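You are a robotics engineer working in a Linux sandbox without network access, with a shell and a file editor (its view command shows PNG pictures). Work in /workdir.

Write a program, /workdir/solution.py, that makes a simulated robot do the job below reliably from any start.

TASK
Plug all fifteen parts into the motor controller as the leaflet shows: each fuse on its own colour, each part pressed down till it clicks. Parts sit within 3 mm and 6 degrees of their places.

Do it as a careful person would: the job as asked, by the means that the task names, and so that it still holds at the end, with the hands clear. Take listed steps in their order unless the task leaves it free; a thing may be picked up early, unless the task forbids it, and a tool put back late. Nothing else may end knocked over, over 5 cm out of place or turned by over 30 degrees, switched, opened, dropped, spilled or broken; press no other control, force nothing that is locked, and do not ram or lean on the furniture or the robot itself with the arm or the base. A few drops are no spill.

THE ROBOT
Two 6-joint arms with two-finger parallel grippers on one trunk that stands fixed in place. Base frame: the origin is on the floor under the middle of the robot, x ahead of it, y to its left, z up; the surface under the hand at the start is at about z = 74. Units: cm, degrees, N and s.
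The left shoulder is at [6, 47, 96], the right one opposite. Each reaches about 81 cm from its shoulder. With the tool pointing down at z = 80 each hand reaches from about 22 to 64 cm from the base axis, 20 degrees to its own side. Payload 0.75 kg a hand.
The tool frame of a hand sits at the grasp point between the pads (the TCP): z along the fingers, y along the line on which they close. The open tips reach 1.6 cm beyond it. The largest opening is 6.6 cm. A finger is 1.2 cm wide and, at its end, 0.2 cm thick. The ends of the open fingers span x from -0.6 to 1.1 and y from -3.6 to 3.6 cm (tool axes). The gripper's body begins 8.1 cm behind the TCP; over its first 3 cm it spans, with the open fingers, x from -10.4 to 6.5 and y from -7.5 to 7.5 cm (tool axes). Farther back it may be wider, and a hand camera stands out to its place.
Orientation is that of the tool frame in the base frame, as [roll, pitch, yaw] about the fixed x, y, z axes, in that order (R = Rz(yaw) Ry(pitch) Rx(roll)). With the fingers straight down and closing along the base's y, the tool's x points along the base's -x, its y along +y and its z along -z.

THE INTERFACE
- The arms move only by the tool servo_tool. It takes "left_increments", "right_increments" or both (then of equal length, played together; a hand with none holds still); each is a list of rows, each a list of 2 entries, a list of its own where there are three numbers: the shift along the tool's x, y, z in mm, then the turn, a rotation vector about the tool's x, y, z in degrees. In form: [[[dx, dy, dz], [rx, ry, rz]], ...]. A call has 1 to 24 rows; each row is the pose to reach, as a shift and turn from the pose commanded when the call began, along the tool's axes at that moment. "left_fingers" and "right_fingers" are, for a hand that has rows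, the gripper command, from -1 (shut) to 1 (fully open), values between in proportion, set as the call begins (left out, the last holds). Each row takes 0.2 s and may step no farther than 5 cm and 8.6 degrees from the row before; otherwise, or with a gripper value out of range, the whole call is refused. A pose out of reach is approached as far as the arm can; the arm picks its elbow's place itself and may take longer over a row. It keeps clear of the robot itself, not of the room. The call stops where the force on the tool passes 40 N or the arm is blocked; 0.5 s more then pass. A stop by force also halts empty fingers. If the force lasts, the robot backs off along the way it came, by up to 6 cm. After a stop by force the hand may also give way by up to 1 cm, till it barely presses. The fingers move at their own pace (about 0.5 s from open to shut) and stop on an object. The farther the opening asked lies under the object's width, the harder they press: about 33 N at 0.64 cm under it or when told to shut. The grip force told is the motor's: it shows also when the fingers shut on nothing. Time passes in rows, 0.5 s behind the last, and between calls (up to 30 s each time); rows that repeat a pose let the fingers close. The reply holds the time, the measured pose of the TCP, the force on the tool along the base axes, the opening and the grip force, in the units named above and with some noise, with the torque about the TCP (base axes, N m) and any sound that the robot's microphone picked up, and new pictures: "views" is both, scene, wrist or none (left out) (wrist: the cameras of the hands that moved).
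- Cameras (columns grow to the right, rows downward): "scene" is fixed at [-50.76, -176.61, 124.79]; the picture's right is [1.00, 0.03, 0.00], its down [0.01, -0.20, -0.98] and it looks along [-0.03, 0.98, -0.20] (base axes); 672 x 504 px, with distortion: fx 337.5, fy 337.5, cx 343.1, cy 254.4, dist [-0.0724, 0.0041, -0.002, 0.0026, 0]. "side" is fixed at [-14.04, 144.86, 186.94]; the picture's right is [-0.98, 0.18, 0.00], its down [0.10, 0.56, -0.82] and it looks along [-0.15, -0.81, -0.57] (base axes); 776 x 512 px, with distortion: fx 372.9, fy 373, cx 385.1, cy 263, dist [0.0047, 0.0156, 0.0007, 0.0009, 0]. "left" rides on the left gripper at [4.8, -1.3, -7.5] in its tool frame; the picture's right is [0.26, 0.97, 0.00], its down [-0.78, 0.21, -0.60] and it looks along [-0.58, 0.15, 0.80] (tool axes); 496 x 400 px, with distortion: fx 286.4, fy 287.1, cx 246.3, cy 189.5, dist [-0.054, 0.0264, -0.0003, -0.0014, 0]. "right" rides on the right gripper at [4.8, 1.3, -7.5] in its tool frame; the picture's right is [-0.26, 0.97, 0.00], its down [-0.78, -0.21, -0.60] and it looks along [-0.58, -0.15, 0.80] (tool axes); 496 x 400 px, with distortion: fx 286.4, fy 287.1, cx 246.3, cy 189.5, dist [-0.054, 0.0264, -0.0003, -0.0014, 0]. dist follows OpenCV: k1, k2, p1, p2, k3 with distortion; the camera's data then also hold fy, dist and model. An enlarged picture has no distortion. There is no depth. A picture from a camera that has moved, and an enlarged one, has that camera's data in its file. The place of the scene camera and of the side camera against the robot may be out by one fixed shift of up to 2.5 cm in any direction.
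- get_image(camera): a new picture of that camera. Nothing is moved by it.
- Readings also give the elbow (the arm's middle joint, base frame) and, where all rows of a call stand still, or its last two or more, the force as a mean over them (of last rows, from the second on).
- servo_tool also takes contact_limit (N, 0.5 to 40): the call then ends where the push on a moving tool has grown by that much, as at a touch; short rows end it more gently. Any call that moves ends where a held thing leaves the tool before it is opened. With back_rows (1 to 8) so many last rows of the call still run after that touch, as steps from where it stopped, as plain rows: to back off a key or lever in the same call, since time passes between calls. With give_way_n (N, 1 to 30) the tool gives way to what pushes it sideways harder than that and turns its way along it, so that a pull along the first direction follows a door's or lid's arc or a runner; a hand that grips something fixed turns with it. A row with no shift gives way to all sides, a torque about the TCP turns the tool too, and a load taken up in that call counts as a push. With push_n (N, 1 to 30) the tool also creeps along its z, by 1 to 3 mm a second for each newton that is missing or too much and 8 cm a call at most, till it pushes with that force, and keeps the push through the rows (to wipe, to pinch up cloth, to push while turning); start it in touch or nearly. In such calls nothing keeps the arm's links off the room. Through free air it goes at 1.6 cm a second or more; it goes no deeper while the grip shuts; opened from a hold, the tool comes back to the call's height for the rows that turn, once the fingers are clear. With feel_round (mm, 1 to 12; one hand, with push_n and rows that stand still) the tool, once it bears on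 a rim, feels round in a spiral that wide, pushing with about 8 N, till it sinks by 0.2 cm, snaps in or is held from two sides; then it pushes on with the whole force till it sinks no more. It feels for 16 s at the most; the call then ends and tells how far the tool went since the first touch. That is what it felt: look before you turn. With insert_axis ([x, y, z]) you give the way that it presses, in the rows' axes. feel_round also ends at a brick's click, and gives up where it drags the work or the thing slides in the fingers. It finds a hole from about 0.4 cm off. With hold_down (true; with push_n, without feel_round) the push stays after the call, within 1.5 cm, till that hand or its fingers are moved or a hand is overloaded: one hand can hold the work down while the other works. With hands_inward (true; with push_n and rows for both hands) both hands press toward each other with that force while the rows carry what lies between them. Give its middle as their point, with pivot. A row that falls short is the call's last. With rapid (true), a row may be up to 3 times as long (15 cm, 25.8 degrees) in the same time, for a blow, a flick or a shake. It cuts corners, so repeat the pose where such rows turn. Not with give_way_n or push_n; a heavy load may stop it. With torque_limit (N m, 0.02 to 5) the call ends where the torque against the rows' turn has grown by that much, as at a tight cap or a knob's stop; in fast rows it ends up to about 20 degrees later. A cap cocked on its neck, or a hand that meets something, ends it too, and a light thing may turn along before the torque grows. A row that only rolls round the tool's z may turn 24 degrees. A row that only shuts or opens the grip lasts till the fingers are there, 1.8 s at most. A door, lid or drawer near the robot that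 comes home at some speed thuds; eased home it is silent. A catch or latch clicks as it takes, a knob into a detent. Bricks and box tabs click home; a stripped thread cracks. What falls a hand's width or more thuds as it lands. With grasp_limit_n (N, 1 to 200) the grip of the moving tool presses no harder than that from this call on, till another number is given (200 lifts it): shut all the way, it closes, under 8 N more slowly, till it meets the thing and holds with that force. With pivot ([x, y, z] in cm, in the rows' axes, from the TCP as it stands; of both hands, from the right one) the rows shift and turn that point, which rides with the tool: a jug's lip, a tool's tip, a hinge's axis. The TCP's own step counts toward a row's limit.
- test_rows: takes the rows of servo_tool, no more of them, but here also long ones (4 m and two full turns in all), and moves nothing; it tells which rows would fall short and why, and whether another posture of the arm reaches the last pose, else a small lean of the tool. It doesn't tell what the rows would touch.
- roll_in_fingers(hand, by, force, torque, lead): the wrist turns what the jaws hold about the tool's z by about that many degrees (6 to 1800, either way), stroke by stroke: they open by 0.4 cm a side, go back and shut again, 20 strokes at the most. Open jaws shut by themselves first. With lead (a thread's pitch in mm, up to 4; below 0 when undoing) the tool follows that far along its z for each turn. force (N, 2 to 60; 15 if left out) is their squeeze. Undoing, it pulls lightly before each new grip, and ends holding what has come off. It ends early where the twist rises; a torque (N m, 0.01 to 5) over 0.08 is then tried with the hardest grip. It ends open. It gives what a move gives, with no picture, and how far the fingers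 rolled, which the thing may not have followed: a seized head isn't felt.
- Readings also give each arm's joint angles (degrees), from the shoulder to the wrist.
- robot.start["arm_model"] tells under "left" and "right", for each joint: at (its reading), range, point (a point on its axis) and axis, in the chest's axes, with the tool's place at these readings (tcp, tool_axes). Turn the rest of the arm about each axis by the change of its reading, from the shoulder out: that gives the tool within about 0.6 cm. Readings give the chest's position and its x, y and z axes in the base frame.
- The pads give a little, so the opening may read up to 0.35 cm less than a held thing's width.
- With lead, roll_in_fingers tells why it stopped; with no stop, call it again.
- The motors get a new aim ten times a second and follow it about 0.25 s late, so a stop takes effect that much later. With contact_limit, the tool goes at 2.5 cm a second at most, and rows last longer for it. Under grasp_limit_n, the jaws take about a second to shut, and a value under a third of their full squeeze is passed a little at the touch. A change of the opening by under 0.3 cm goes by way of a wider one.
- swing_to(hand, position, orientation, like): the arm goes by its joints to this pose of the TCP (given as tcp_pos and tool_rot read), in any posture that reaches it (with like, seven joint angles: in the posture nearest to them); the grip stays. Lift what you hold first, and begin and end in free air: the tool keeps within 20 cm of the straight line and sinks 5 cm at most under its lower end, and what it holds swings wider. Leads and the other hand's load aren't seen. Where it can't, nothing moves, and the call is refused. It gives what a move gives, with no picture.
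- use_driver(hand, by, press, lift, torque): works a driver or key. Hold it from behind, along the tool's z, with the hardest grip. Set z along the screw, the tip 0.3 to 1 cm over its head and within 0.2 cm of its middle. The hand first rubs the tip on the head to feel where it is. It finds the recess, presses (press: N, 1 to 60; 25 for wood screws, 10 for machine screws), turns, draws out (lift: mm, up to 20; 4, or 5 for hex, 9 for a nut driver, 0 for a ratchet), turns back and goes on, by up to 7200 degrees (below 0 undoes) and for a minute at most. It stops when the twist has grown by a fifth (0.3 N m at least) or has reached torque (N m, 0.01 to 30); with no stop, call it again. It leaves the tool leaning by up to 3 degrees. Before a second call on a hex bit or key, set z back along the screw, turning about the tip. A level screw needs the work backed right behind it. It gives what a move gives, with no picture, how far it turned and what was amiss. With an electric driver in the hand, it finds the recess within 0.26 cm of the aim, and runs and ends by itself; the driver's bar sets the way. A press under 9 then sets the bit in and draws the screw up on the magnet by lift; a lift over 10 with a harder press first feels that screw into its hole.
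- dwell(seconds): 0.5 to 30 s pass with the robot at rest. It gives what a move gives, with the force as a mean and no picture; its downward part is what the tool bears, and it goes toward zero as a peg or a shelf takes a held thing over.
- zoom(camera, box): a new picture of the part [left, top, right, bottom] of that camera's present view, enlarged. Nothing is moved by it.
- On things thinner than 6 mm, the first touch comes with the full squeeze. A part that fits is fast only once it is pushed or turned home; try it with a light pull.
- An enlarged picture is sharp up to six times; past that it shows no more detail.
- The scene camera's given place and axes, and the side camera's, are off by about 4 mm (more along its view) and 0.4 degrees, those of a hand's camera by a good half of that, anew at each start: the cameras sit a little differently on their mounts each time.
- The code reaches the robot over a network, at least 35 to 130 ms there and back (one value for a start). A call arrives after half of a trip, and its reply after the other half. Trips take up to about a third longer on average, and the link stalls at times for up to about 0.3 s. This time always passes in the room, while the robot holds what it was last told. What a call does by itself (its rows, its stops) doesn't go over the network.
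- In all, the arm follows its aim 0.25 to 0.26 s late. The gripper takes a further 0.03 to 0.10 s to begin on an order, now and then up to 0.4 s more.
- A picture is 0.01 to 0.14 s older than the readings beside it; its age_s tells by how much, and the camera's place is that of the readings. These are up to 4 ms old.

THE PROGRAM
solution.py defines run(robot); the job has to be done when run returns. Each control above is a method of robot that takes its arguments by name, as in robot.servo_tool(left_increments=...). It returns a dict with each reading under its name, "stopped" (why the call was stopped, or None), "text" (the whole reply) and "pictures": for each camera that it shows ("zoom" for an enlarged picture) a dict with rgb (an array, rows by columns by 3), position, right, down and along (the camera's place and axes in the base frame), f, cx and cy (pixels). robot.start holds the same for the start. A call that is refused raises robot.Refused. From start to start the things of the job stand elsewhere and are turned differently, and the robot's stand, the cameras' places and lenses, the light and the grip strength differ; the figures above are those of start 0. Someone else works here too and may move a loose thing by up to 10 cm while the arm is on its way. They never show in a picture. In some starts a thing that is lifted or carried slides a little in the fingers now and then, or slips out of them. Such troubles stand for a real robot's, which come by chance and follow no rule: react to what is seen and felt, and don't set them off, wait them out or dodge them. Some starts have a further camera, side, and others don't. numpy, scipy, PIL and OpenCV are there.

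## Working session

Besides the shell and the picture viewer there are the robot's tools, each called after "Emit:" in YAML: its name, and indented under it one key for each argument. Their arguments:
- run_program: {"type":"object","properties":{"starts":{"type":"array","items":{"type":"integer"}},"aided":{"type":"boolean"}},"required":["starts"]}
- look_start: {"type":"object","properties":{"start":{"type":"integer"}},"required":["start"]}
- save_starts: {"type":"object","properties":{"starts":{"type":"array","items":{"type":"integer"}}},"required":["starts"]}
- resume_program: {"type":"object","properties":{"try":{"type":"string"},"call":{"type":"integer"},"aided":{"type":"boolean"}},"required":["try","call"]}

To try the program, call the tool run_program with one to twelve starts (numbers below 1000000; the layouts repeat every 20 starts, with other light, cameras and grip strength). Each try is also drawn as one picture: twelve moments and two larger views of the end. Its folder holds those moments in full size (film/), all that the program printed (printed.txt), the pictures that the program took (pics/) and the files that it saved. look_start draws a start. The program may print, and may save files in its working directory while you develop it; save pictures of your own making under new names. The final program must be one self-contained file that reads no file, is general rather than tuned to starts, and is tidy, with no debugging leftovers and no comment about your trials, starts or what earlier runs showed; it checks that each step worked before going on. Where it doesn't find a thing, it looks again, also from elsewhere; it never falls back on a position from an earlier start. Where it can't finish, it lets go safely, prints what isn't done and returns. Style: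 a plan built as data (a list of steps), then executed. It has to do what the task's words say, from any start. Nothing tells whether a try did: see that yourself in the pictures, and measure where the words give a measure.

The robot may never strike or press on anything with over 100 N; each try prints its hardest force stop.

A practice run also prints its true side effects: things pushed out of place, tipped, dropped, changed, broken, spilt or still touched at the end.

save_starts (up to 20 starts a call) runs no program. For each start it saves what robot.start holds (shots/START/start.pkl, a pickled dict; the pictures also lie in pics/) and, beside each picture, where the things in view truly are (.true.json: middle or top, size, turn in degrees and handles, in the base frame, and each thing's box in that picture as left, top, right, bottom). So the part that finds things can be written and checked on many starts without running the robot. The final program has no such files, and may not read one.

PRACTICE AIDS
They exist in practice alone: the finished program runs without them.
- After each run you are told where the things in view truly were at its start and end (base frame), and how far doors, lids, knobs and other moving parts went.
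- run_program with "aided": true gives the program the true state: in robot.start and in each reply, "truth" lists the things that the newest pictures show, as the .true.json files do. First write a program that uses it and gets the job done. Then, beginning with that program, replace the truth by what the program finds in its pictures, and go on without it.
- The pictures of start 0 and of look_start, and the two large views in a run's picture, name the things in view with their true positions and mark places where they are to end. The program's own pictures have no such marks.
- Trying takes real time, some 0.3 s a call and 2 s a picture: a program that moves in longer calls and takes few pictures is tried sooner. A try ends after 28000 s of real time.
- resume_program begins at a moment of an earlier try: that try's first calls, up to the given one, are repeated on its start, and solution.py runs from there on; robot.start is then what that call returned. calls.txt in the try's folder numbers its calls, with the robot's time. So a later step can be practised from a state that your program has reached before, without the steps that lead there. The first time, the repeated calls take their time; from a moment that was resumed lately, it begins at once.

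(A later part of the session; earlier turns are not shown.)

```bash
cd /workdir && cat dev/harness.py dev/lib.py dev/insp.py dev/ba.py dev/ba_board.py dev/e5.py dev/mk.sh dev/sum.sh dev/ed.py
```

```text
# ---- development harness ----
import pickle, time, traceback, builtins
np.set_printoptions(precision=2, suppress=True, linewidth=220)
LOG=[]; NOTES=[]; OUT=['out.txt']; HOOK={}
def print(*a,**k):
    if OUT[0]:
        with open(OUT[0],'a') as f: builtins.print(*a,file=f,**k)
class Spy:
    def __init__(s, robot): s._r=robot; s.start=robot.start; s.Refused=robot.Refused; LOG.append(('start',{},robot.start))
    def __getattr__(s, name):
        def call(**k):
            r=getattr(s._r,name)(**k); keep=dict(r)
            if name=='zoom': keep['pictures']={'zoom':{a:b for a,b in r['pictures']['zoom'].items() if a!='rgb'}}
            LOG.append((name,k,keep))
            extra=[l for l in r['text'].split('\n') if l and not l.startswith(('t:','left_','right_','chest','truth')) and 'joints allow' not in l and 'f, cx' not in l and '.png' not in l]
            if (extra and name!='zoom') or r['stopped'] or 'heard' in r: print('   #',len(LOG)-1,name,'t',r.get('t'),'|',' / '.join(extra)[:400])
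            return r
        return call
def note(**k): NOTES.append(dict(k,call=len(LOG)-1))
def tw(t): return np.r_[t[:3],np.asarray(t[3:])/DEG]
def wrap(owner,name,after=None,before=None):
    inner=getattr(owner,name) if owner else globals()[name]
    def outer(*a,**k):
        b=before(*a,**k) if before else None
        r=inner(*a,**k)
        if after: after(r,b,*a,**k)
        if name in HOOK: HOOK[name](r,b,*a,**k)
        return r
    setattr(owner,name,outer) if owner else globals().__setitem__(name,outer)
LAST={}
def N(): return len(LOG)-1
def state(h): return f"F {h.reading('wrist_force')} op {h.reading('opening')} {h.reading('grip_force')}"
wrap(None,'align',lambda r,b,*a,**k:LAST.update(fit=r))
wrap(Hand,'move',lambda r,b,h,*g,**k:print(N(),'  move',h.side[0],h.tool()[:3,3],'miss',tw(difference(h.tool(),g[-1])),state(h),*(['held',tw(to_twist(h.held()))] if h.part else [])))
wrap(Hand,'press',lambda r,b,h,f,*a,**k:print(N(),'  press',h.side[0],f,k,'went',tw(difference(h.tool(),b)),state(h),*(['held',tw(to_twist(h.held()))] if h.part else [])),lambda h,*a,**k:h.tool())
wrap(Bench,'register',lambda r,b,s,h,v,*a,**k:print(N(),'  reg',h.side[0],'%.2f'%LAST['fit'].score,LAST['fit'].points,tw(difference(h.tool(),b)),'' if r else 'REG-FAILED'),lambda s,h,*a,**k:h.tool())
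wrap(Bench,'sight',lambda r,b,s,kind,guess,*a,**k:print(N(),'  sight',kind.name,'%.2f %.1f'%(r.edges,r.misfit),LAST['fit'].points,'at',tw(to_twist(r.pose)),'by',tw(difference(r.pose,guess))))
wrap(None,'find_board',lambda r,b,h,v:print(N(),'board',r))
wrap(None,'next_move',lambda r,b,bench,part,s:print(N(),'==',s.name,'t',bench.hands[0].link.readings['t'],r[0].hand.side,r[0].yaw,r[0].tilt,part.pose[:3,3],'->',r[1][:3,3],round(heading(r[1]))))
wrap(SlotSearch,'blocked_at',lambda r,b,s,o:print(N(),' blocked',o,'aim',s.aim))
wrap(Worker,'press_home',lambda r,b,*a:print(N(),' home',r),lambda w,h,s,c:print(N(),' entered',tw(difference(h.held(),s.seat))))
def which(robot):
    K={(27.7, 8.06, 108.31): 0, (34.35, 69.55, 102.63): 1, (42.4, 75.99, 99.48): 2, (34.09, 8.96, 102.63): 3, (39.23, 13.95, 96.23): 4, (32.46, 13.97, 103.16): 5, (33.84, 9.76, 104.55): 6, (34.44, 69.61, 105.35): 7, (34.51, 69.59, 105.3): 8}
    return K[min(K,key=lambda k:length(np.subtract(k,robot.start['left_tcp_pos'])))]
experiment=globals().get('run')
def run(robot):
    t0=time.time()
    try: experiment(Spy(robot))
    except Exception: print(traceback.format_exc()); builtins.print(traceback.format_exc()[-300:])
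    builtins.print('calls',len(LOG),'real',round(time.time()-t0),'cpu',round(time.process_time()),'clicks',sum('snap' in str(r.get('heard')) for _,_,r in LOG))
    pickle.dump((LOG,NOTES),open('log.pkl','wb'))
import glob,sys,pickle,time,os
for _f in sorted(glob.glob('/workdir/src/*.py')): exec(compile(open(_f).read(),_f,'exec'))
sys.path.insert(0,'/workdir/dev')
from mont import mont
from plot import plot
from scipy.optimize import least_squares
from PIL import Image
np.set_printoptions(precision=2,suppress=True,linewidth=200)
def tw(t): return np.r_[t[:3],np.asarray(t[3:])/DEG]
NOM=[(PROCESSOR,49,-24.25),(DISPLAY,63,24.5),(DRIVER,56,26.9),(DRIVER,56,21.6),(DRIVER,56,16.3),(PLUG,63,-17.3),(PLUG,63,-22.6),(PLUG,63,-27.9),(RELAY,49,25),(RELAY,49,17.5),(FUSES['red'],56,-22.6),(FUSES['blue'],56,-27.9),(FUSES['yellow'],56,-17.3),(KNOB,63,17),(KNOB,49,-17.3)]
def rundir(run): return glob.glob(f'/workdir/runs/{run}')[0] if '_start' in run else glob.glob('/workdir/runs/%s_start%s'%tuple(run.split('/')))[0]
class LazyPic(dict):
    def __missing__(s,k): return np.array(Image.open(s['file']).convert('RGB'))
def loadlog(run):
    d=rundir(run); L,N=pickle.load(open(d+'/log.pkl','rb'))
    files=sorted(glob.glob(d+'/pics/*_zoom.png'),key=lambda f:int(os.path.basename(f).split('_')[0])); Z=[r for n,k,r in L if n=='zoom']
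    for r,f in zip(Z,files[len(files)-len(Z):] if len(files)>len(Z) else files): r['pictures']['zoom']=LazyPic(r['pictures']['zoom'],file=f)
    return L,N
class Replay:
    class Refused(Exception): pass
    def __init__(s,L): s.L=L; s.start=L[0][2]; s.link=Link(s)
    def seek(s,i):
        s.i=i; s.link.readings=dict([r for n,k,r in s.L[:i+1] if 'left_tcp_pos' in r][-1])
    def zoom(s,**k): return s.L[s.i][2]
    def zooms(s,side=None): return [i for i,(n,k,r) in enumerate(s.L) if n=='zoom' and side in (None,k['camera'])]
def overlay(view,items,movers=None,scale=1,rot=True,spacing=3,text=None,gamma=0.8):
    d=Drawing(view,items); im=cv2.resize((255*(np.clip(view.smooth,0,255)/255)**gamma).astype(np.uint8),None,fx=scale,fy=scale,interpolation=cv2.INTER_CUBIC)
    for i in (range(len(items)) if movers is None else movers):
        for u in view.project(d.edge_points(i,spacing)[0]):
            u=np.round((u+.5)*scale-.5).astype(int); im[u[1]:u[1]+1+(scale>2),u[0]:u[0]+1+(scale>2)]=(0,255,255) if i else (255,255,0)
    im=np.ascontiguousarray(im[::-1,::-1]) if rot else im
    if text: cv2.putText(im,text,(4,16),0,.55,(0,0,0),3); cv2.putText(im,text,(4,16),0,.55,(255,255,0),1)
    return im
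def nominal(run='012/5'):
    R=Replay(loadlog(run)[0]); hands=[Hand(R.link,s) for s in ('left','right')]; b=Bench(hands)
    for h in hands: h.calibration=Calibration(h.chain,shift(55,-.5,76.42))
    b.parts=[Part(k,shift(x-55,y+.5,PAD_Z-k.in_foam)) for k,x,y in NOM]
    return b
class Player:
    """gives back the logged replies in order"""
    class Refused(Exception): pass
    class End(BaseException): pass
    def __init__(s,L,upto=None): s.L=L; s.start=L[0][2]; s.i=0; s.upto=upto or len(L)-1
    def __getattr__(s,name):
        def call(**k):
            s.i+=1
            if s.i>s.upto: raise Player.End('end')
            n,k0,r=s.L[s.i]
            if n!=name or k.get('camera')!=k0.get('camera') or ('left_increments' in k)!=('left_increments' in k0): raise Player.End(f'diverged at {s.i}: {name} vs {n}')
            return r
        return call
def replay(run,exp,upto=None,hooks={},out='/tmp/replay.txt',src=None):
    """run exp (file) against a logged run. src: the solution.py of that time (default: present src)"""
    import builtins
    G={'__name__':'builtins'}
    if src: exec(compile(open(src).read(),src,'exec'),G)
    else:
        for f in sorted(glob.glob('/workdir/src/*.py'))+['/workdir/dev/harness.py']+([exp] if exp else []): exec(compile(open(f).read(),f,'exec'),G)
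    G['OUT'][0]=out; open(out,'w'); G['HOOK'].update({k:(lambda *a,_f=f,**kw:_f(G,*a,**kw)) for k,f in hooks.items()})
    try: G['experiment'](G['Spy'](Player(loadlog(run)[0],upto)))
    except Player.End as e: builtins.print(run,e)
    except Exception as e: builtins.print(run,repr(e)[:200])
    return G
FIT=[]; _align=align
def align(*a,**k): FIT[:]=[_align(*a,**k)]; return FIT[-1]
def views_of(run,verbose=True,upto=None,parts=False):
    """register all views of a run anew, with the exact landmarks only"""
    L,_=loadlog(run); R=Replay(L); hands=[Hand(R.link,s) for s in ('left','right')]; b=Bench(hands); out=[]; ok=set()
    if parts: b.parts=nominal().parts
    for i in R.zooms():
        if upto and i>upto: break
        R.seek(i); h=hands[L[i][1]['camera']=='right']; v=h.picture()
        if h.side not in ok:
            find_mount(h,v)
            if find_board(h,v): ok.add(h.side)
            else: continue
        t=h.tool(); r=b.register(h,v); f=FIT[-1]
        if verbose: print(run,i,h.side[0],'%.2f'%f.score,f.points,tw(difference(h.tool(),t)))
        out.append((i,h.side,v,f.score))
    return out,b
def obj(cls,d): o=cls.__new__(cls); o.__dict__.update(d); return o
def loadviews(f='/workdir/dev/views.pkl',keep=lambda r,i,s,sc:True):
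    out=[]
    for r,i,s,d,sc in pickle.load(open(f,'rb')):
        if keep(r,i,s,sc): v=obj(View,d); v.smooth=v.smooth.astype(np.float32); v.foreground=[(obj(Shape,a),f) for a,f in v.foreground]; out.append((r,i,s,v,sc))
    return out
exec(open('/workdir/dev/ba.py').read())
def triple(view,items,size=230,text=None):
    d=Drawing(view,items); sc=max(1,round(size/view.width)); R=lambda a:cv2.resize(np.ascontiguousarray(a[::-1,::-1]).astype(np.uint8),(size,size),interpolation=cv2.INTER_NEAREST)
    return [cv2.resize(overlay(view,items,[0],sc,text=text),(size,size)),R(np.nan_to_num(d.colours[d.face])),R(np.repeat(np.nan_to_num(d.misfit())[...,None]*21,3,2))]
# usage: insp.py run call call ...   shows the best in-hand fit at these calls, as that run made it
exec(open('/workdir/dev/lib.py').read())
ims=[]
for arg in sys.argv[1:]:
    run,calls=arg.split(':'); calls=[int(c) for c in calls.split(',')]; S={}
    def insp(G,r,b,s,kind,guess,views,*a,**k):
        n=G['N']()
        if n in calls and r.merit>S.get(n,(-9,))[0]:
            o=[]
            for v in views:
                it=[(kind.shape,r.pose)]+s.items(a[1] if len(a)>1 else None)+v.foreground; c=v.around(apply(r.pose,[0,0,.6]),kind.radius*.9+.5) or v
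                im=overlay(c,it,None,scale=3,text='%s %d %.2f'%(run,n,r.edges)); f=480/max(im.shape[:2]); o.append(cv2.resize(im,None,fx=f,fy=f,interpolation=cv2.INTER_AREA) if f<.75 else cv2.resize(im,None,fx=f,fy=f))
            S[n]=(r.merit,o)
    replay(run,None,upto=max(calls),hooks={'sight':insp},src=rundir(run)+'/solution.py')
    ims+=[i for n in calls for i in S[n][1]]
mont(ims,'/tmp/m.png',4 if len(ims)>4 else 2)
# joint fit of model dimensions and of one pose per group of views
def bundle(model,P,groups,free,rounds=(6,4,3,3),prior=spread(0.5,2),spacing=4,pprior=0.3,verbose=True):
    """model(P)->faces; groups: list of dict(pose=4x4, scenes=[(view,other items)])"""
    P=dict(P); P0=dict(P); free=list(free)
    for reach in rounds:
        sh=Shape(model(P)); D=np.array([(Shape(model({**P,k:P[k]+1e-3})).points-sh.points)/1e-3 for k in free]).reshape(len(free),-1,3) if free else np.zeros((0,len(sh.points),3))
        A=sh.points; B=A[sh.next]-A; H=np.eye(len(free))/pprior**2; g=-H@np.array([P[k]-P0[k] for k in free]); back=[]; tot=[]
        for G in groups:
            Js=[];rs=[];ws=[];sc=[]
            for v,others in G['scenes']:
                e=Edges(Drawing(v,[(sh,G['pose'])]+others),[0],reach,spacing)
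                if not len(e.points): continue
                miss,m,sl=e.match(np.eye(4),G['pose'],reach*.45); p=apply(inverse(G['pose']),e.points)
                t=np.clip(((p@B.T)-np.sum(A*B,1))/np.sum(B*B,1),0,1); d2=np.sum(p*p,1)[:,None]-2*(p@A.T+t*(p@B.T))+np.sum(A*A,1)+2*t*np.sum(A*B,1)+t*t*np.sum(B*B,1)
                k=d2.argmin(1); t=t[np.arange(len(k)),k][None,:,None]; disp=D[:,k]*(1-t)+D[:,sh.next[k]]*t
                Js.append(np.c_[np.einsum('pnc,nc->np',disp,sl[:,:3]),sl]); rs.append(miss); ws.append(m*e.weights); sc.append(e.weights)
            if not Js: back.append(None); continue
            J,r,w=np.vstack(Js),np.concatenate(rs),np.concatenate(ws); N=J.T@(J*w[:,None]); b=J.T@(w*r); n=len(free)
            C=np.linalg.inv(N[n:,n:]+np.linalg.inv(G.get('prior',prior))); H+=N[:n,:n]-N[:n,n:]@C@N[n:,:n]; g+=b[:n]-N[:n,n:]@C@b[n:]; back.append((C,N[n:,:n],b[n:]))
            G['score']=w.sum()/np.concatenate(sc).sum(); G['rms']=np.sqrt(w@r**2/w.sum()); tot.append((G['score'],G['rms']))
        dp=np.linalg.solve(H,g) if free else np.zeros(0)
        for k,d in zip(free,dp): P[k]+=d
        for G,bk in zip(groups,back):
            if bk: G['pose']=G['pose']@from_twist(bk[0]@(bk[2]-bk[1]@dp))
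        if verbose: print('reach',reach,'score,rms',np.mean(tot,0).round(3),flush=True)
    if free and verbose: print(', '.join('%s %.3f(%.0f)'%(k,P[k],1000*s) for k,s in zip(free,np.sqrt(np.diag(np.linalg.inv(H))))))
    return P
exec(open('/workdir/dev/lib.py').read())
V=loadviews(keep=lambda r,i,s,sc:sc>.72 and (r[:3]!='008' or r in('008/0','008/5')))
PRINT=(150,165,140)
def outline(x,y,sx,sy,w):
    return [f for s in (1,-1) for f in patch(rectangle(x+s*sx/2,y,w,sy+w),0,PRINT)+patch(rectangle(x,y+s*sy/2,sx-w,w),0,PRINT)]
P=dict(bx=0,bsx=16.4,bsy=24.4,px=1,py=22,psx=21,psy=14.8,pz=-.36,mz=-1.36,sz=.9,w=.07,ox=0,oy=0,
 plx=1.1,ply=2.07,plw=.23,plox=2.5,ploy=2.5, rx=1.87,ry=.61,rd=.65,rw=.21,rox=2.5,roy=3.1, dd=.635,dx=.62,d8=2.33,d6=1.82,dw=.21,dox=2.4,doy=2.5,
 fx=1.83,fy=.55,fpx=2.24,fpy=1.82,fs=.46,fsx=.54,fsy=.16, cd=.9,c16=4.37,c12=3.35,cox=2.6,coy=5.3, sd=1.03,s10=2.84,sox=3.0,soy=5.0,kx=1.36,kd=.6,kz=1.9,kh=.9)
def model(P):
    g=type('P',(),P); Z=g.sz
    def sl(x,y,sx,sy,c=BLACK,slot=SLOT,w=.21): return block(x,y,sx,sy,0,Z,c)+patch(rectangle(x,y,sx-2*w,sy-2*w),Z,slot)
    S={PLUG:sl(0,0,g.plx,g.ply,SOCKET_GREEN,(24,56,20),g.plw)+outline(g.ox,g.oy,g.plox,g.ploy,g.w),
       RELAY:sl(0,g.rd,g.rx,g.ry,w=g.rw)+sl(0,-g.rd,g.rx,g.ry,w=g.rw)+outline(g.ox,g.oy,g.rox,g.roy,g.w),
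       DRIVER:sl(g.dd,0,g.dx,g.d8,SOCKET_RED,SOCKET_RED[0],g.dw)+sl(-g.dd,0,g.dx,g.d6,w=g.dw)+outline(g.ox,g.oy,g.dox,g.doy,g.w),
       PROCESSOR:sl(g.cd,0,g.dx,g.c16,w=g.dw)+sl(-g.cd,0,g.dx,g.c12,w=g.dw)+outline(g.ox,g.oy,g.cox,g.coy,g.w),
       DISPLAY:sl(g.sd,0,g.dx,g.s10,w=g.dw)+sl(-g.sd,0,g.dx,g.d6,w=g.dw)+outline(g.ox,g.oy,g.sox,g.soy,g.w),
       KNOB:block(0,0,g.kx,g.kx,0,g.kh,(None,METAL[1]))+prism(circle(0,0,g.kd,12),g.kh,g.kz,*WHITE)}
    for c,k in FUSES.items(): S[k]=patch(rectangle(g.ox,g.oy,g.fpx,g.fpy),0,FUSE_COLOURS[c][1])+block(0,0,g.fx,g.fy,0,Z,BLACK)+patch(rectangle(g.fs,0,g.fsx,g.fsy),Z,SLOT)+patch(rectangle(-g.fs,0,g.fsx,g.fsy),Z,SLOT)
    return (block(g.bx,0,g.bsx,g.bsy,-.16,0,((24,52,22),BOARD_GREEN))+block(0,0,17,25,g.mz,-.6,(None,))+[f for s in(1,-1) for f in block(g.px,s*g.py,g.psx,g.psy,g.mz,g.pz,PAD_PINK)]
       +[(c+[s.x,s.y,0],col) for s in SOCKETS.values() for c,col in S[s.kind]])
parts=[(p.kind.shape,p.pose) for p in nominal().parts]
G=[dict(pose=np.eye(4),scenes=[(v,[(MAT,shift(z=-.05))]+v.foreground+parts)]) for r,i,s,v,sc in V]; print(len(G))
P=bundle(model,P,G,list(P),rounds=(5,3,3,2))
S=40; X,Y=np.meshgrid(np.arange(9.5,-9.5,-1/S),np.arange(13,-13,-1/S),indexing='ij'); Q=np.stack([X,Y,0*X],-1); a=w=0
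for g in G:
    v=g['scenes'][0][0]; v.camera=inverse(g['pose'])@v.camera
    d=Drawing(v,[(BOARD,np.eye(4))]+v.foreground); u=v.project(Q).astype(np.float32); loc=apply(inverse(v.camera),Q)
    m=cv2.remap(cv2.erode((d.face==4).astype(np.uint8),np.ones((3,3))),u,None,cv2.INTER_NEAREST)*(loc[...,2]>1)*(v.f/np.maximum(loc[...,2],1))**2
    a=a+cv2.remap(v.smooth,u,None,cv2.INTER_CUBIC)/d.gain*m[...,None]; w=w+m
Image.fromarray(np.clip(a/(w[...,None]+1e-6)*1.2,0,255).astype(np.uint8)).resize((1300,950),Image.BICUBIC).save('/tmp/m.png')
def experiment(robot):
    n=which(robot); w=Worker(robot); w.find_kit()
    print([(p.kind.name,p.pose[:2,3]) for p in w.bench.parts])
    for name in {1:['20 A','TORQUE','10 A'],2:['DRIVER 1','DRIVER 3','DISPLAY'],3:['MOTOR 3','MOTOR 1'],4:['RELAY 1','PROCESSOR']}[n]: w.plug_in(name)
#!/bin/bash
cd /workdir; cat src/[a-z]_*.py dev/harness.py "$@" > solution.py; python3 -m py_compile solution.py && rm -rf __pycache__
#!/bin/bash
# short account of runs
for d in /workdir/runs/$1_start${2:-*}; do echo "--- $(basename $d)"; grep -E "==|blocked|entered|home|Error|Trouble|FAIL|stopped|TROUBLE|heard" $d/out.txt | grep -v "^    raise\|^<run" | awk '/blocked/{b++;next}{if(b)printf "[%d blocked] ",b;b=0; if($0~/==/)printf "\n"; s=$0; gsub(/ +/," ",s); printf "%s; ",substr(s,1,110)}END{if(b)printf "[%d blocked]",b;print ""}'; done
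class Ed:
    def __init__(s,f): s.p='/workdir/'+(f if '/' in f else __import__('glob').glob('src/%s*.py'%f,root_dir='/workdir')[0]); s.s=open(s.p).read()
    def __enter__(s): return s
    def __exit__(s,t,*a):
        if not t: open(s.p,'w').write(s.s)
    def rep(s,a,b):
        assert a in s.s,'missing: '+a
        s.s=s.s.replace(a,b)
    def cut(s,a,b,new=''):
        i=s.s.index(a); j=s.s.index(b,i+1) if b else len(s.s); s.s=s.s[:i]+new+s.s[j:]
```

```bash
cd /workdir && ls runs; ls runs/015_start4 | head; cat runs/015_start4/out.txt | cut -c1-220 | head -150
```

```text
002_start9
003_start0
004_start1
005_start1
006_start1
007_start1
008_start0
008_start2
008_start3
008_start4
008_start5
008_start6
008_start7
008_start8
009_start1
009_start2
009_start3
009_start4
010_start1
010_start2
010_start3
011_start1
011_start2
011_start3
011_start4
012_start5
012_start6
012_start7
012_start8
013_start1
013_start2
013_start3
013_start4
014_start5
014_start6
014_start7
015_start1
015_start2
015_start3
015_start4
calls.txt
film
film.png
log.pkl
out.txt
pics
printed.txt
solution.py
1   move l [ 38.11  30.03 100.64] miss [ 0.11  0.03  0.64 -0.71 -0.73 -0.03] F [9.7, -5.8, 0.9] op 6.6 0.1
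3   move r [ 38.1  -29.97 100.55] miss [ 0.1   0.03  0.55  0.57 -0.86 -0.02] F [12.1, 5.9, 2.9] op 6.6 0.0
5   move l [42.91  3.97 99.94] miss [-0.09 -0.03 -0.06  0.02 -0.05 -0.14] F [-12.6, 15.2, -5.6] op 6.6 0.1
6 board True
6   reg l 0.82 516 [ 0.    0.02 -0.01 -0.04 -0.   -0.01] 
7   move l [-11.89   5.91  13.64] miss [ 0.03  0.04  0.1   0.03 -0.03 -0.04] F [0.7, -1.7, 4.1] op 6.6 0.0
8   reg l 0.75 773 [-0.03 -0.12  0.08  0.11  0.16 -0.02] 
9   move l [-6.39 11.24  6.05] miss [-0.03  0.   -0.    0.31  0.13  0.14] F [2.3, -0.7, 4.3] op 6.6 0.0
10   reg l 0.80 714 [-0.06 -0.05 -0.08 -0.11  0.09 -0.15] 
11   move l [-9.01  8.36  4.58] miss [-0.13  0.01 -0.09  0.06  0.4  -0.43] F [1.8, -2.6, 3.8] op 6.6 0.0
12   reg l 0.73 659 [-0.   -0.05 -0.08 -0.03  0.    0.06] 
13   move l [-12.85  21.56  17.7 ] miss [ 0.16  0.04 -0.07 -0.23 -0.08  0.01] F [2.3, -2.3, -5.0] op 6.6 0.1
14   reg l 0.83 694 [0.06 0.06 0.14 0.03 0.19 0.06] 
15   move l [-12.68  22.28   9.95] miss [-0.16 -0.06 -0.08  0.33  0.16  0.12] F [0.1, -1.9, 4.4] op 6.6 0.1
16   reg l 0.83 556 [-0.04 -0.04  0.01 -0.02 -0.11 -0.18] 
16   sight relay 0.89 1.5 373 at [-6.   18.02 -1.18  0.41 -0.26  0.09] by [ 0.12 -0.02 -0.01  0.41 -0.26  0.09]
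16   sight relay 0.83 1.4 364 at [-5.99 25.51 -1.18 -0.17 -0.22 -0.06] by [ 0.01 -0.05 -0.01 -0.17 -0.22 -0.06]
16   sight display 0.91 1.3 283 at [ 8.01 25.02 -1.2   0.06  0.12 -0.04] by [-0.02 -0.03 -0.03  0.06  0.12 -0.04]
16   sight driver 0.81 1.4 280 at [ 0.96 27.42 -1.16 -0.17 -0.2   0.25] by [-0.1   0.04  0.01 -0.17 -0.2   0.25]
16   sight driver 0.62 1.3 241 at [ 0.98 22.14 -1.17 -0.22 -0.28 -0.1 ] by [-0.03  0.06  0.   -0.22 -0.28 -0.1 ]
16   sight driver 0.80 1.4 270 at [ 0.97 16.82 -1.17  0.15 -0.2  -0.2 ] by [-0.05 -0.03  0.    0.15 -0.2  -0.2 ]
16   sight terminal plug 0.38 5.0 118 at [ 3.32  9.98 -1.18  0.02  0.01  0.07] by [-0.06 -0.09 -0.01  0.02  0.01  0.07]
16   sight yellow fuse 0.00 11.2 40 at [-2.93 28.72 -1.17  0.    0.    0.  ] by [0. 0. 0. 0. 0. 0.]
16   sight knob 0.85 1.3 88 at [ 8.01 17.51 -0.41 -0.   -0.08  0.02] by [ 0.01 -0.04  0.01 -0.   -0.08  0.02]
17   move l [-11.99  26.1    9.08] miss [ 0.01  0.1   0.08  0.13 -0.03  0.18] F [10.4, -6.3, -5.0] op 6.6 0.2
18   move r [42.9  -3.99 99.77] miss [-0.1   0.01 -0.23 -0.2   0.08  0.25] F [-12.6, -17.0, -6.6] op 6.6 0.1
19 board True
19   reg r 0.77 580 [ 0.03 -0.04  0.    0.05  0.04  0.05] 
20   move r [-12.14  -6.2   14.15] miss [ 0.16 -0.13 -0.    0.01  0.1   0.18] F [1.8, 1.5, 5.2] op 6.6 0.0
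21   reg r 0.75 671 [-0.04 -0.14  0.01  0.33  0.08 -0.1 ] 
22   move r [ -6.42 -11.93   6.56] miss [ 0.08 -0.11  0.04 -0.07  0.21 -0.08] F [1.9, 1.0, 4.9] op 6.6 0.0
23   reg r 0.75 533 [-0.03 -0.04  0.03  0.42 -0.53 -0.12] 
24   move r [-9.5  -8.63  5.11] miss [-0.07 -0.01 -0.01  0.05  0.29  0.03] F [1.5, 1.6, 4.2] op 6.6 0.0
25   reg r 0.79 507 [ 0.08 -0.12 -0.05 -0.35  0.18 -0.22] 
26   move r [-13.2  -21.68  18.25] miss [ 0.14  0.03 -0.18 -0.03 -0.25 -0.17] F [1.7, 2.4, -5.8] op 6.6 0.1
27   reg r 0.79 736 [ 0.09  0.05  0.13 -0.06  0.04  0.06] 
28   move r [-12.84 -22.52  10.69] miss [ 0.14  0.06  0.12 -0.04  0.14 -0.12] F [11.3, 6.8, -3.2] op 6.6 0.1
29   reg r 0.78 554 [ 0.   -0.01 -0.01  0.08 -0.02 -0.08] 
29   sight processor 0.63 1.4 524 at [ -6.   -23.82  -1.17  -0.2   -0.39  -0.01] by [-0.02 -0.03 -0.   -0.2  -0.39 -0.01]
29   sight terminal plug 0.90 0.6 124 at [  8.04 -16.82  -1.17   0.03  -0.05   0.07] by [-0.06 -0.03 -0.    0.03 -0.05  0.07]
29   sight terminal plug 0.95 0.6 125 at [  8.04 -27.41  -1.17   0.03  -0.13  -0.05] by [-0.15  0.05 -0.    0.03 -0.13 -0.05]
29   sight terminal plug 0.98 0.5 117 at [  8.03 -22.12  -1.17   0.01  -0.13  -0.01] by [-0.18  0.02  0.    0.01 -0.13 -0.01]
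29   sight blue fuse 0.77 4.0 65 at [  1.01 -27.41  -1.18  -0.     0.    -0.12] by [-0.14  0.12 -0.01 -0.    0.   -0.12]
29   sight red fuse 0.82 1.4 52 at [  1.02 -22.12  -1.17   0.01   0.02  -0.02] by [-0.09 -0.05 -0.    0.01  0.02 -0.02]
29   sight yellow fuse 0.71 2.5 66 at [  1.01 -16.84  -1.17   0.04   0.01   0.06] by [-0.07 -0.08 -0.    0.04  0.01  0.06]
29   sight knob 0.89 1.6 158 at [ -5.99 -16.82  -0.41   0.22  -0.38  -0.06] by [-0.05  0.04  0.01  0.22 -0.38 -0.06]
30   move r [-11.89 -26.07   9.04] miss [ 0.11 -0.07  0.04 -0.15  0.08 -0.04] F [11.8, 5.5, -5.0] op 6.6 0.1
[('relay', array([-6.  , 18.02])), ('relay', array([-5.99, 25.51])), ('display', array([ 8.01, 25.02])), ('driver', array([ 0.96, 27.42])), ('driver', array([ 0.98, 22.14])), ('driver', array([ 0.97, 16.82])), ('knob', a
30 == RELAY 1 t 38.7 left 180 25 [-5.99 25.51 -1.18] -> [-11.     0.    -1.42] 90
31   move l [-6.11 25.56  4.08] miss [-0.08  0.04 -0.21  0.3   0.15  0.17] F [1.6, -1.3, 3.9] op 4.3 0.2
32   reg l 0.91 91 [ 0.02  0.13 -0.03 -0.34 -0.01  0.78] 
32   sight relay 0.94 2.5 219 at [-5.94 25.6  -1.2  -0.33 -0.4   0.29] by [ 0.06  0.09 -0.02 -0.17 -0.18  0.35]
33   move l [-6.14 25.64  2.29] miss [-0.16  0.03 -0.28  0.08  0.26 -0.31] F [-10.4, 5.4, 3.7] op 4.3 0.1
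34   reg l 0.90 69 [-0.05  0.06 -0.07 -0.41  0.05  0.28] 
34   sight relay 0.92 1.9 269 at [-5.99 25.61 -1.23 -0.83 -0.29  0.81] by [-0.06  0.01 -0.03 -0.49  0.11  0.52]
35   move l [-6.   25.65  1.54] miss [ 0.03  0.   -0.19 -0.05 -0.24  0.02] F [-5.8, 3.2, 4.0] op 4.3 0.1
36   press l 1.5 {'opening': 0} went [ 0.02  0.05 -0.02  0.04  0.02  0.17] F [1.7, 0.5, 3.2] op 2.61 32.9
37   move l [-6.05 25.65  2.71] miss [-0.08 -0.05  0.08 -0.07  0.04 -0.28] F [6.9, -3.4, -7.8] op 2.61 32.4 held [-6.07 25.61 -0.05 -0.9  -0.24  0.53]
38   move l [-11.26   0.2    1.86] miss [-0.26  0.17 -0.37  0.73  0.35 -0.2 ] F [-5.3, 6.7, 3.9] op 2.61 32.9 held [-11.28   0.2   -0.89   0.85  -0.29  89.8 ]
39   move r [-15.69 -14.36   6.82] miss [-0.11 -0.2   0.05 -0.19 -0.13 -0.02] F [-7.9, -5.2, 2.7] op 6.6 0.0
41   reg l 0.88 273 [-0.05 -0.01  0.04  0.42  0.5  -0.33] 
41   reg r 0.87 394 [-0.03  0.1  -0.06 -0.21 -0.3  -0.18] 
41   sight relay 0.72 2.6 790 at [-11.3    0.33  -0.94   3.54  -3.23  90.19] by [ 0.03  0.13 -0.07  3.18 -0.63  0.82]
41   sight relay 0.72 2.6 791 at [-11.3    0.32  -0.94   3.48  -3.2   90.23] by [ 0.03  0.13 -0.07  3.12 -0.64  0.85]
41   sight relay 0.72 2.6 790 at [-11.3    0.32  -0.94   3.53  -3.19  90.17] by [ 0.03 -0.34 -0.12 -6.86 -0.61  0.88]
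41   sight relay 0.62 2.6 780 at [-11.3    0.14  -0.97   0.21   0.63  90.06] by [ 0.04  0.41 -0.13  8.6  -0.28  0.56]
41   sight relay 0.71 2.6 784 at [-11.3    0.33  -0.94   3.78  -3.12  90.2 ] by [  0.02  -0.87  -0.28 -18.74  -0.41   1.04]
41   sight relay 0.64 2.6 782 at [-11.29   0.25  -0.95   2.18  -1.51  89.94] by [ 0.04  1.06 -0.25 23.22 -0.43  0.31]
42   move l [-10.89   0.13   1.7 ] miss [ 0.11  0.07 -0.11  0.61  0.11 -0.01] F [14.7, -15.4, -8.9] op 2.61 33.0 held [-10.9    0.1   -1.13   0.57  -0.4   89.99]
44   reg l 0.86 336 [-0.01  0.01  0.01 -0.1   0.21  0.04] 
44   reg r 0.86 407 [ 0.   -0.01 -0.01  0.04  0.    0.01] 
44   sight relay 0.68 2.7 793 at [-10.94   0.14  -1.11   1.35  -0.48  89.87] by [-0.02  0.03  0.01  0.65  0.23 -0.15]
44   sight relay 0.68 2.7 792 at [-10.94   0.14  -1.11   1.35  -0.47  89.87] by [-0.02  0.03  0.01  0.64  0.24 -0.15]
44   sight relay 0.68 2.7 788 at [-10.94   0.14  -1.11   1.37  -0.46  89.82] by [-0.03 -0.43 -0.04 -9.34  0.39 -0.02]
44   sight relay 0.68 2.7 785 at [-10.94   0.14  -1.11   1.38  -0.45  89.83] by [-0.02  0.5  -0.03 10.65  0.14 -0.37]
44   sight relay 0.68 2.7 791 at [-10.94   0.14  -1.11   1.43  -0.42  89.87] by [ -0.04  -0.97  -0.2  -21.33   0.6    0.25]
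44   sight relay 0.61 2.7 785 at [-10.94   0.03  -1.12  -0.48   1.79  89.47] by [-0.01  0.93 -0.19 20.03  0.15 -0.95]
45   move l [-10.87  -0.     1.46] miss [ 0.13 -0.07  0.31 -0.07 -0.05  0.22] F [5.4, -4.9, 1.9] op 2.61 32.8 held [-10.87  -0.07  -1.36  -0.09   0.02  90.22]
46   press l 1.0 {} went [-0.    0.06 -0.02  0.38 -0.15 -0.07] F [-9.2, 8.6, 0.8] op 2.61 33.0 held [-10.87   0.    -1.38   0.09  -0.39  90.15]
47   press l 0 {'opening': 4.21} went [ 0.05 -0.05  0.13 -0.02 -0.07 -0.14] F [-1.0, 1.5, -0.6] op 4.21 0.0
48   move l [-10.74  -0.09   4.05] miss [ 0.07 -0.1  -0.02  0.08 -0.28  0.21] F [0.9, -0.4, -7.6] op 4.21 0.1
49   reg l 0.82 494 [ 0.    0.01  0.02  0.02 -0.13 -0.06] 
50   reg r 0.81 708 [ 0.06 -0.06 -0.03  0.36  0.29  0.22] 
50   sight relay 0.64 3.3 791 at [-10.82  -0.01  -1.44   2.89  -2.97  89.99] by [ 0.04 -0.01 -0.06  3.42  0.15 -0.12]
50 == RELAY 1 t 65.1 right 0 45 [-10.82  -0.01  -1.44] -> [ 5.6  -4.4   0.06] 0
51   move l [-12.02  26.09   8.91] miss [-0.02  0.09 -0.09  0.   -0.24  0.09] F [10.6, -5.7, -3.8] op 4.21 0.1
52   move r [-10.77  -0.65   4.87] miss [ 0.05 -0.11  0.03 -0.18 -0.05  0.02] F [-9.9, -7.0, 5.6] op 4.3 0.0
53   reg r 0.79 481 [-0.09 -0.15  0.04 -0.1   0.09  0.04] 
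53   sight relay 0.89 2.9 178 at [-10.82  -0.02  -1.44   2.1   -2.74  88.89] by [ 0.01 -0.01 -0.   -0.64 -0.32 -1.11]
54   move r [-10.71  -0.64   3.13] miss [ 0.14 -0.13 -0.01  0.13 -0.12  0.23] F [-9.4, -7.8, 5.8] op 4.3 0.0
55   reg r 0.82 381 [ 0.01  0.02  0.03 -0.19  0.06  0.07] 
55   sight relay 0.68 2.3 315 at [-10.81  -0.03  -1.44   1.56  -2.14  88.52] by [ 0.01 -0.02 -0.   -0.72  0.05 -0.38]
56   move r [-10.84  -0.38   2.43] miss [ 0.    0.1   0.09  0.03  0.1  -0.21] F [-8.9, -7.8, 5.3] op 4.3 0.1
57   press r 1.5 {'opening': 0} went [-0.03  0.05 -0.03 -0.05  0.05  0.12] F [-1.9, -0.9, 0.2] op 2.59 32.8
58   move r [-10.63  -0.15   4.34] miss [ 0.24  0.18  0.83  0.73 -0.67 -0.21] F [11.9, 10.5, -8.7] op 2.59 32.3 held [-10.56   0.19   0.49   1.62  -3.24  88.31]
60   move r [ 5.48 -4.58  5.45] miss [ 0.02 -0.17 -0.17 -0.09  0.19  0.14] F [2.7, 3.2, 4.3] op 2.59 32.5 held [ 5.61 -4.57  1.59 -0.09  0.19  0.14]
61   move l [0.81 9.09 8.57] miss [-0.18 -0.04 -0.06  0.08  0.04  0.18] F [-15.1, 10.0, 1.3] op 6.6 0.1
63   reg r 0.83 627 [-0.01  0.03 -0.07 -0.03 -0.11 -0.1 ] 
63   reg l 0.82 796 [ 0.03 -0.26 -0.01  0.02 -0.26 -0.19] 
63   sight relay 0.66 4.9 668 at [ 5.51 -4.55  1.49  0.12  2.97  0.34] by [-0.1   0.01  0.06  0.34  2.9   0.23]
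63   sight relay 0.66 4.9 670 at [ 5.51 -4.55  1.49  0.13  2.97  0.34] by [-0.1   0.01  0.06  0.35  2.9   0.23]
63   sight relay 0.66 4.9 665 at [ 5.5  -4.55  1.49  0.14  3.    0.35] by [ 0.36  0.01  0.02  0.38 -7.07  0.22]
63   sight relay 0.65 4.8 654 at [ 5.5  -4.54  1.48  0.38  3.11  0.54] by [-0.57  0.02  0.02  0.56 13.05  0.47]
63   sight relay 0.56 4.9 680 at [ 5.48 -4.55  1.47 -0.04  3.89  0.22] by [  0.88   0.    -0.15   0.2  -18.18   0.1 ]
63   sight relay 0.46 5.1 644 at [ 5.66 -4.59  1.48 -0.2  -0.79 -1.91] by [-0.95 -0.04 -0.14  0.4  21.14 -2.02]
64   move r [ 5.43 -4.47  5.07] miss [ 0.06 -0.07  0.02 -0.23  0.28  0.04] F [20.1, 20.9, -7.2] op 2.59 32.6 held [ 5.64 -4.49  1.28 -0.23  0.28  0.04]
66   reg r 0.80 631 [-0.01  0.04  0.02 -0.08 -0.08  0.08] 
66   reg l 0.84 731 [-0.05  0.03 -0.05  0.04  0.02  0.03] 
66   sight relay 0.64 4.9 651 at [ 5.62 -4.45  1.3  -0.28  0.28 -0.45] by [-0.01 -0.01  0.    0.03  0.08 -0.56]
66   sight relay 0.65 4.9 658 at [ 5.62 -4.45  1.3  -0.3   0.29 -0.44] by [-0.02 -0.01  0.    0.01  0.09 -0.56]
66   sight relay 0.63 5.0 661 at [ 5.61 -4.46  1.3  -0.45  0.3  -0.59] by [ 0.45 -0.01 -0.04 -0.25 -9.9  -0.6 ]
66   sight relay 0.51 5.1 618 at [ 5.78 -4.44  1.28  0.46 -2.69  1.81] by [-0.32  0.01 -0.05  0.67  7.11  1.67]
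66   sight relay 0.53 5.0 660 at [ 5.58 -4.46  1.28 -0.74  1.61 -0.11] by [  0.95  -0.02  -0.22  -0.56 -20.59   0.04]
66   sight relay 0.48 5.1 641 at [ 5.77 -4.44  1.26  0.62 -2.13  1.38] by [-0.86  0.01 -0.22  0.77 19.67  1.25]
67   move r [ 5.38 -4.34  5.04] miss [-0.    0.05  0.1  -0.27  0.19 -0.14] F [18.9, 21.1, -6.5] op 2.59 33.3 held [ 5.59 -4.37  1.26 -0.27  0.19 -0.14]
68   move r [ 5.35 -4.38  4.55] miss [-0.03  0.01  0.35 -0.25 -0.21  0.13] F [-2.0, 0.6, 7.1] op 2.59 32.9 held [ 5.58 -4.41  0.76 -0.25 -0.21  0.13]
68  blocked [-0.02 -0.01] aim [0. 0.]
69   move r [ 5.36 -4.38  4.64] miss [-0.05 -0.01 -0.3  -0.31  0.21  0.16] F [2.4, 1.5, -9.9] op 2.59 33.1 held [ 5.57 -4.41  0.86 -0.31  0.21  0.16]
70   move r [ 5.52 -4.32  4.62] miss [ 0.11  0.04  0.42  0.02 -0.24  0.08] F [-12.0, -11.5, 7.2] op 2.59 32.7 held [ 5.75 -4.33  0.83  0.02 -0.24  0.08]
70  blocked [0.15 0.07] aim [0.03 0.03]
71   move r [ 5.32 -4.35  4.75] miss [-0.04  0.03 -0.2  -0.32  0.25  0.14] F [18.2, 18.6, -8.9] op 2.59 33.0 held [ 5.53 -4.38  0.96 -0.32  0.25  0.14]
72   move r [ 5.31 -4.3   4.52] miss [-0.06  0.08  0.32 -0.48 -0.13  0.32] F [-12.8, -13.1, 10.0] op 2.59 33.1 held [ 5.54 -4.34  0.73 -0.48 -0.13  0.32]
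72  blocked [-0.06  0.06] aim [-0.01  0.01]
73   move r [ 5.24 -4.36  4.69] miss [-0.14  0.05 -0.25 -0.03  0.2   0.12] F [20.5, 21.8, -7.8] op 2.59 32.9 held [ 5.45 -4.37  0.9  -0.03  0.2   0.12]
74   move r [ 5.49 -4.29  4.56] miss [ 0.1   0.12  0.37  0.04 -0.16  0.24] F [-19.2, -17.2, 9.1] op 2.59 32.5 held [ 5.72 -4.3   0.78  0.04 -0.16  0.24]
74  blocked [0.12 0.1 ] aim [ 0.01 -0.02]
75   move r [ 5.34 -4.35  4.71] miss [-0.03  0.08 -0.24  0.1   0.14 -0.12] F [20.4, 20.3, -9.4] op 2.59 33.8 held [ 5.55 -4.35  0.92  0.1   0.14 -0.12]
76   move r [ 5.36 -4.32  4.57] miss [-0.    0.11  0.37 -0.03 -0.33 -0.01] F [-2.6, -1.2, 7.7] op 2.59 32.8 held [ 5.61 -4.34  0.79 -0.03 -0.33 -0.01]
76  blocked [0.01 0.06] aim [-0.01 -0.04]
77   move r [ 5.21 -4.59  4.75] miss [-0.16 -0.12 -0.2  -0.22  0.29 -0.02] F [19.0, 21.1, -9.0] op 2.59 32.7 held [ 5.41 -4.61  0.96 -0.22  0.29 -0.02]
79   reg r 0.80 648 [ 0.01 -0.07  0.01  0.14 -0.02  0.  ] 
79   reg l 0.83 713 [-0.05 -0.   -0.01  0.03  0.05  0.03] 
79   sight relay 0.63 4.9 662 at [ 5.45 -4.69  0.98 -0.13 -0.06 -0.7 ] by [ 0.02 -0.01  0.01 -0.05 -0.34 -0.68]
79   sight relay 0.63 4.9 654 at [ 5.44 -4.69  0.98 -0.19 -0.08 -0.73] by [ 0.02 -0.02  0.01 -0.11 -0.35 -0.71]
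79   sight relay 0.62 4.9 661 at [ 5.44 -4.7   0.98 -0.37  0.02 -0.71] by [  0.48  -0.02  -0.03  -0.32 -10.25  -0.61]
79   sight relay 0.62 4.9 654 at [ 5.44 -4.69  0.98 -0.06  0.1  -0.35] by [-0.45 -0.01 -0.03  0.02  9.82 -0.38]
79   sight relay 0.52 5.0 661 at [ 5.41 -4.71  0.97 -0.9   0.57 -0.66] by [  0.99  -0.03  -0.2   -0.85 -21.71  -0.37]
79   sight relay 0.45 5.4 610 at [ 5.72 -4.66  0.99  0.49 -5.    2.23] by [-0.71  0.01 -0.17  0.06 16.72  2.21]
80   move r [ 5.41 -4.42  4.56] miss [ 0.05  0.03  0.37 -0.04 -0.31  0.16] F [-18.2, -16.9, 6.7] op 2.59 33.0 held [ 5.65 -4.44  0.78 -0.04 -0.31  0.16]
80  blocked [ 0.05 -0.04] aim [-0.01 -0.07]
81   move r [ 5.51 -4.38  5.32] miss [ 0.17  0.05  0.38  0.51 -0.47  0.06] F [16.4, 17.3, -8.7] op 2.59 32.8 held [ 5.77 -4.37  1.55  0.51 -0.47  0.06]
82   move r [ 5.5  -4.28  4.67] miss [ 0.15  0.15  0.49  0.16 -0.59  0.09] F [-14.4, -16.8, 6.8] op 2.59 33.7 held [ 5.76 -4.29  0.9   0.16 -0.59  0.09]
82  blocked [0.16 0.11] aim [-0.04 -0.05]
83   move r [ 5.28 -4.44  4.75] miss [-0.04  0.01 -0.19 -0.27 -0.02  0.18] F [19.5, 21.5, -8.8] op 2.58 33.3 held [ 5.51 -4.47  0.97 -0.27 -0.02  0.18]
84   move r [ 5.47 -4.34  4.59] miss [ 0.14  0.11  0.41 -0.14 -0.3   0.17] F [-5.4, -5.1, 4.7] op 2.58 33.0 held [ 5.71 -4.37  0.82 -0.14 -0.3   0.17]
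84  blocked [0.11 0.03] aim [-0.06 -0.06]
85   move r [ 5.24 -4.42  4.75] miss [-0.07  0.03 -0.19  0.06  0.27  0.16] F [19.3, 19.8, -9.0] op 2.58 33.1 held [ 5.44 -4.44  0.97  0.06  0.27  0.16]
86   move r [ 5.4  -4.36  4.56] miss [ 0.09  0.09  0.37  0.09 -0.09  0.02] F [-15.9, -16.1, 7.7] op 2.58 33.0 held [ 5.63 -4.37  0.78  0.09 -0.09  0.02]
86  blocked [0.03 0.03] aim [-0.07 -0.07]
87   move r [ 5.09 -4.54  4.75] miss [-0.17 -0.07 -0.18 -0.    0.2   0.02] F [20.4, 20.6, -7.5] op 2.58 32.8 held [ 5.3  -4.56  0.98 -0.    0.2   0.02]
```

```bash
cd /workdir && python3 dev/insp.py 015/4:66,121 015/3:71,133 2>&1 | tail -5
```

```text
015/4 end
015/3 end
```

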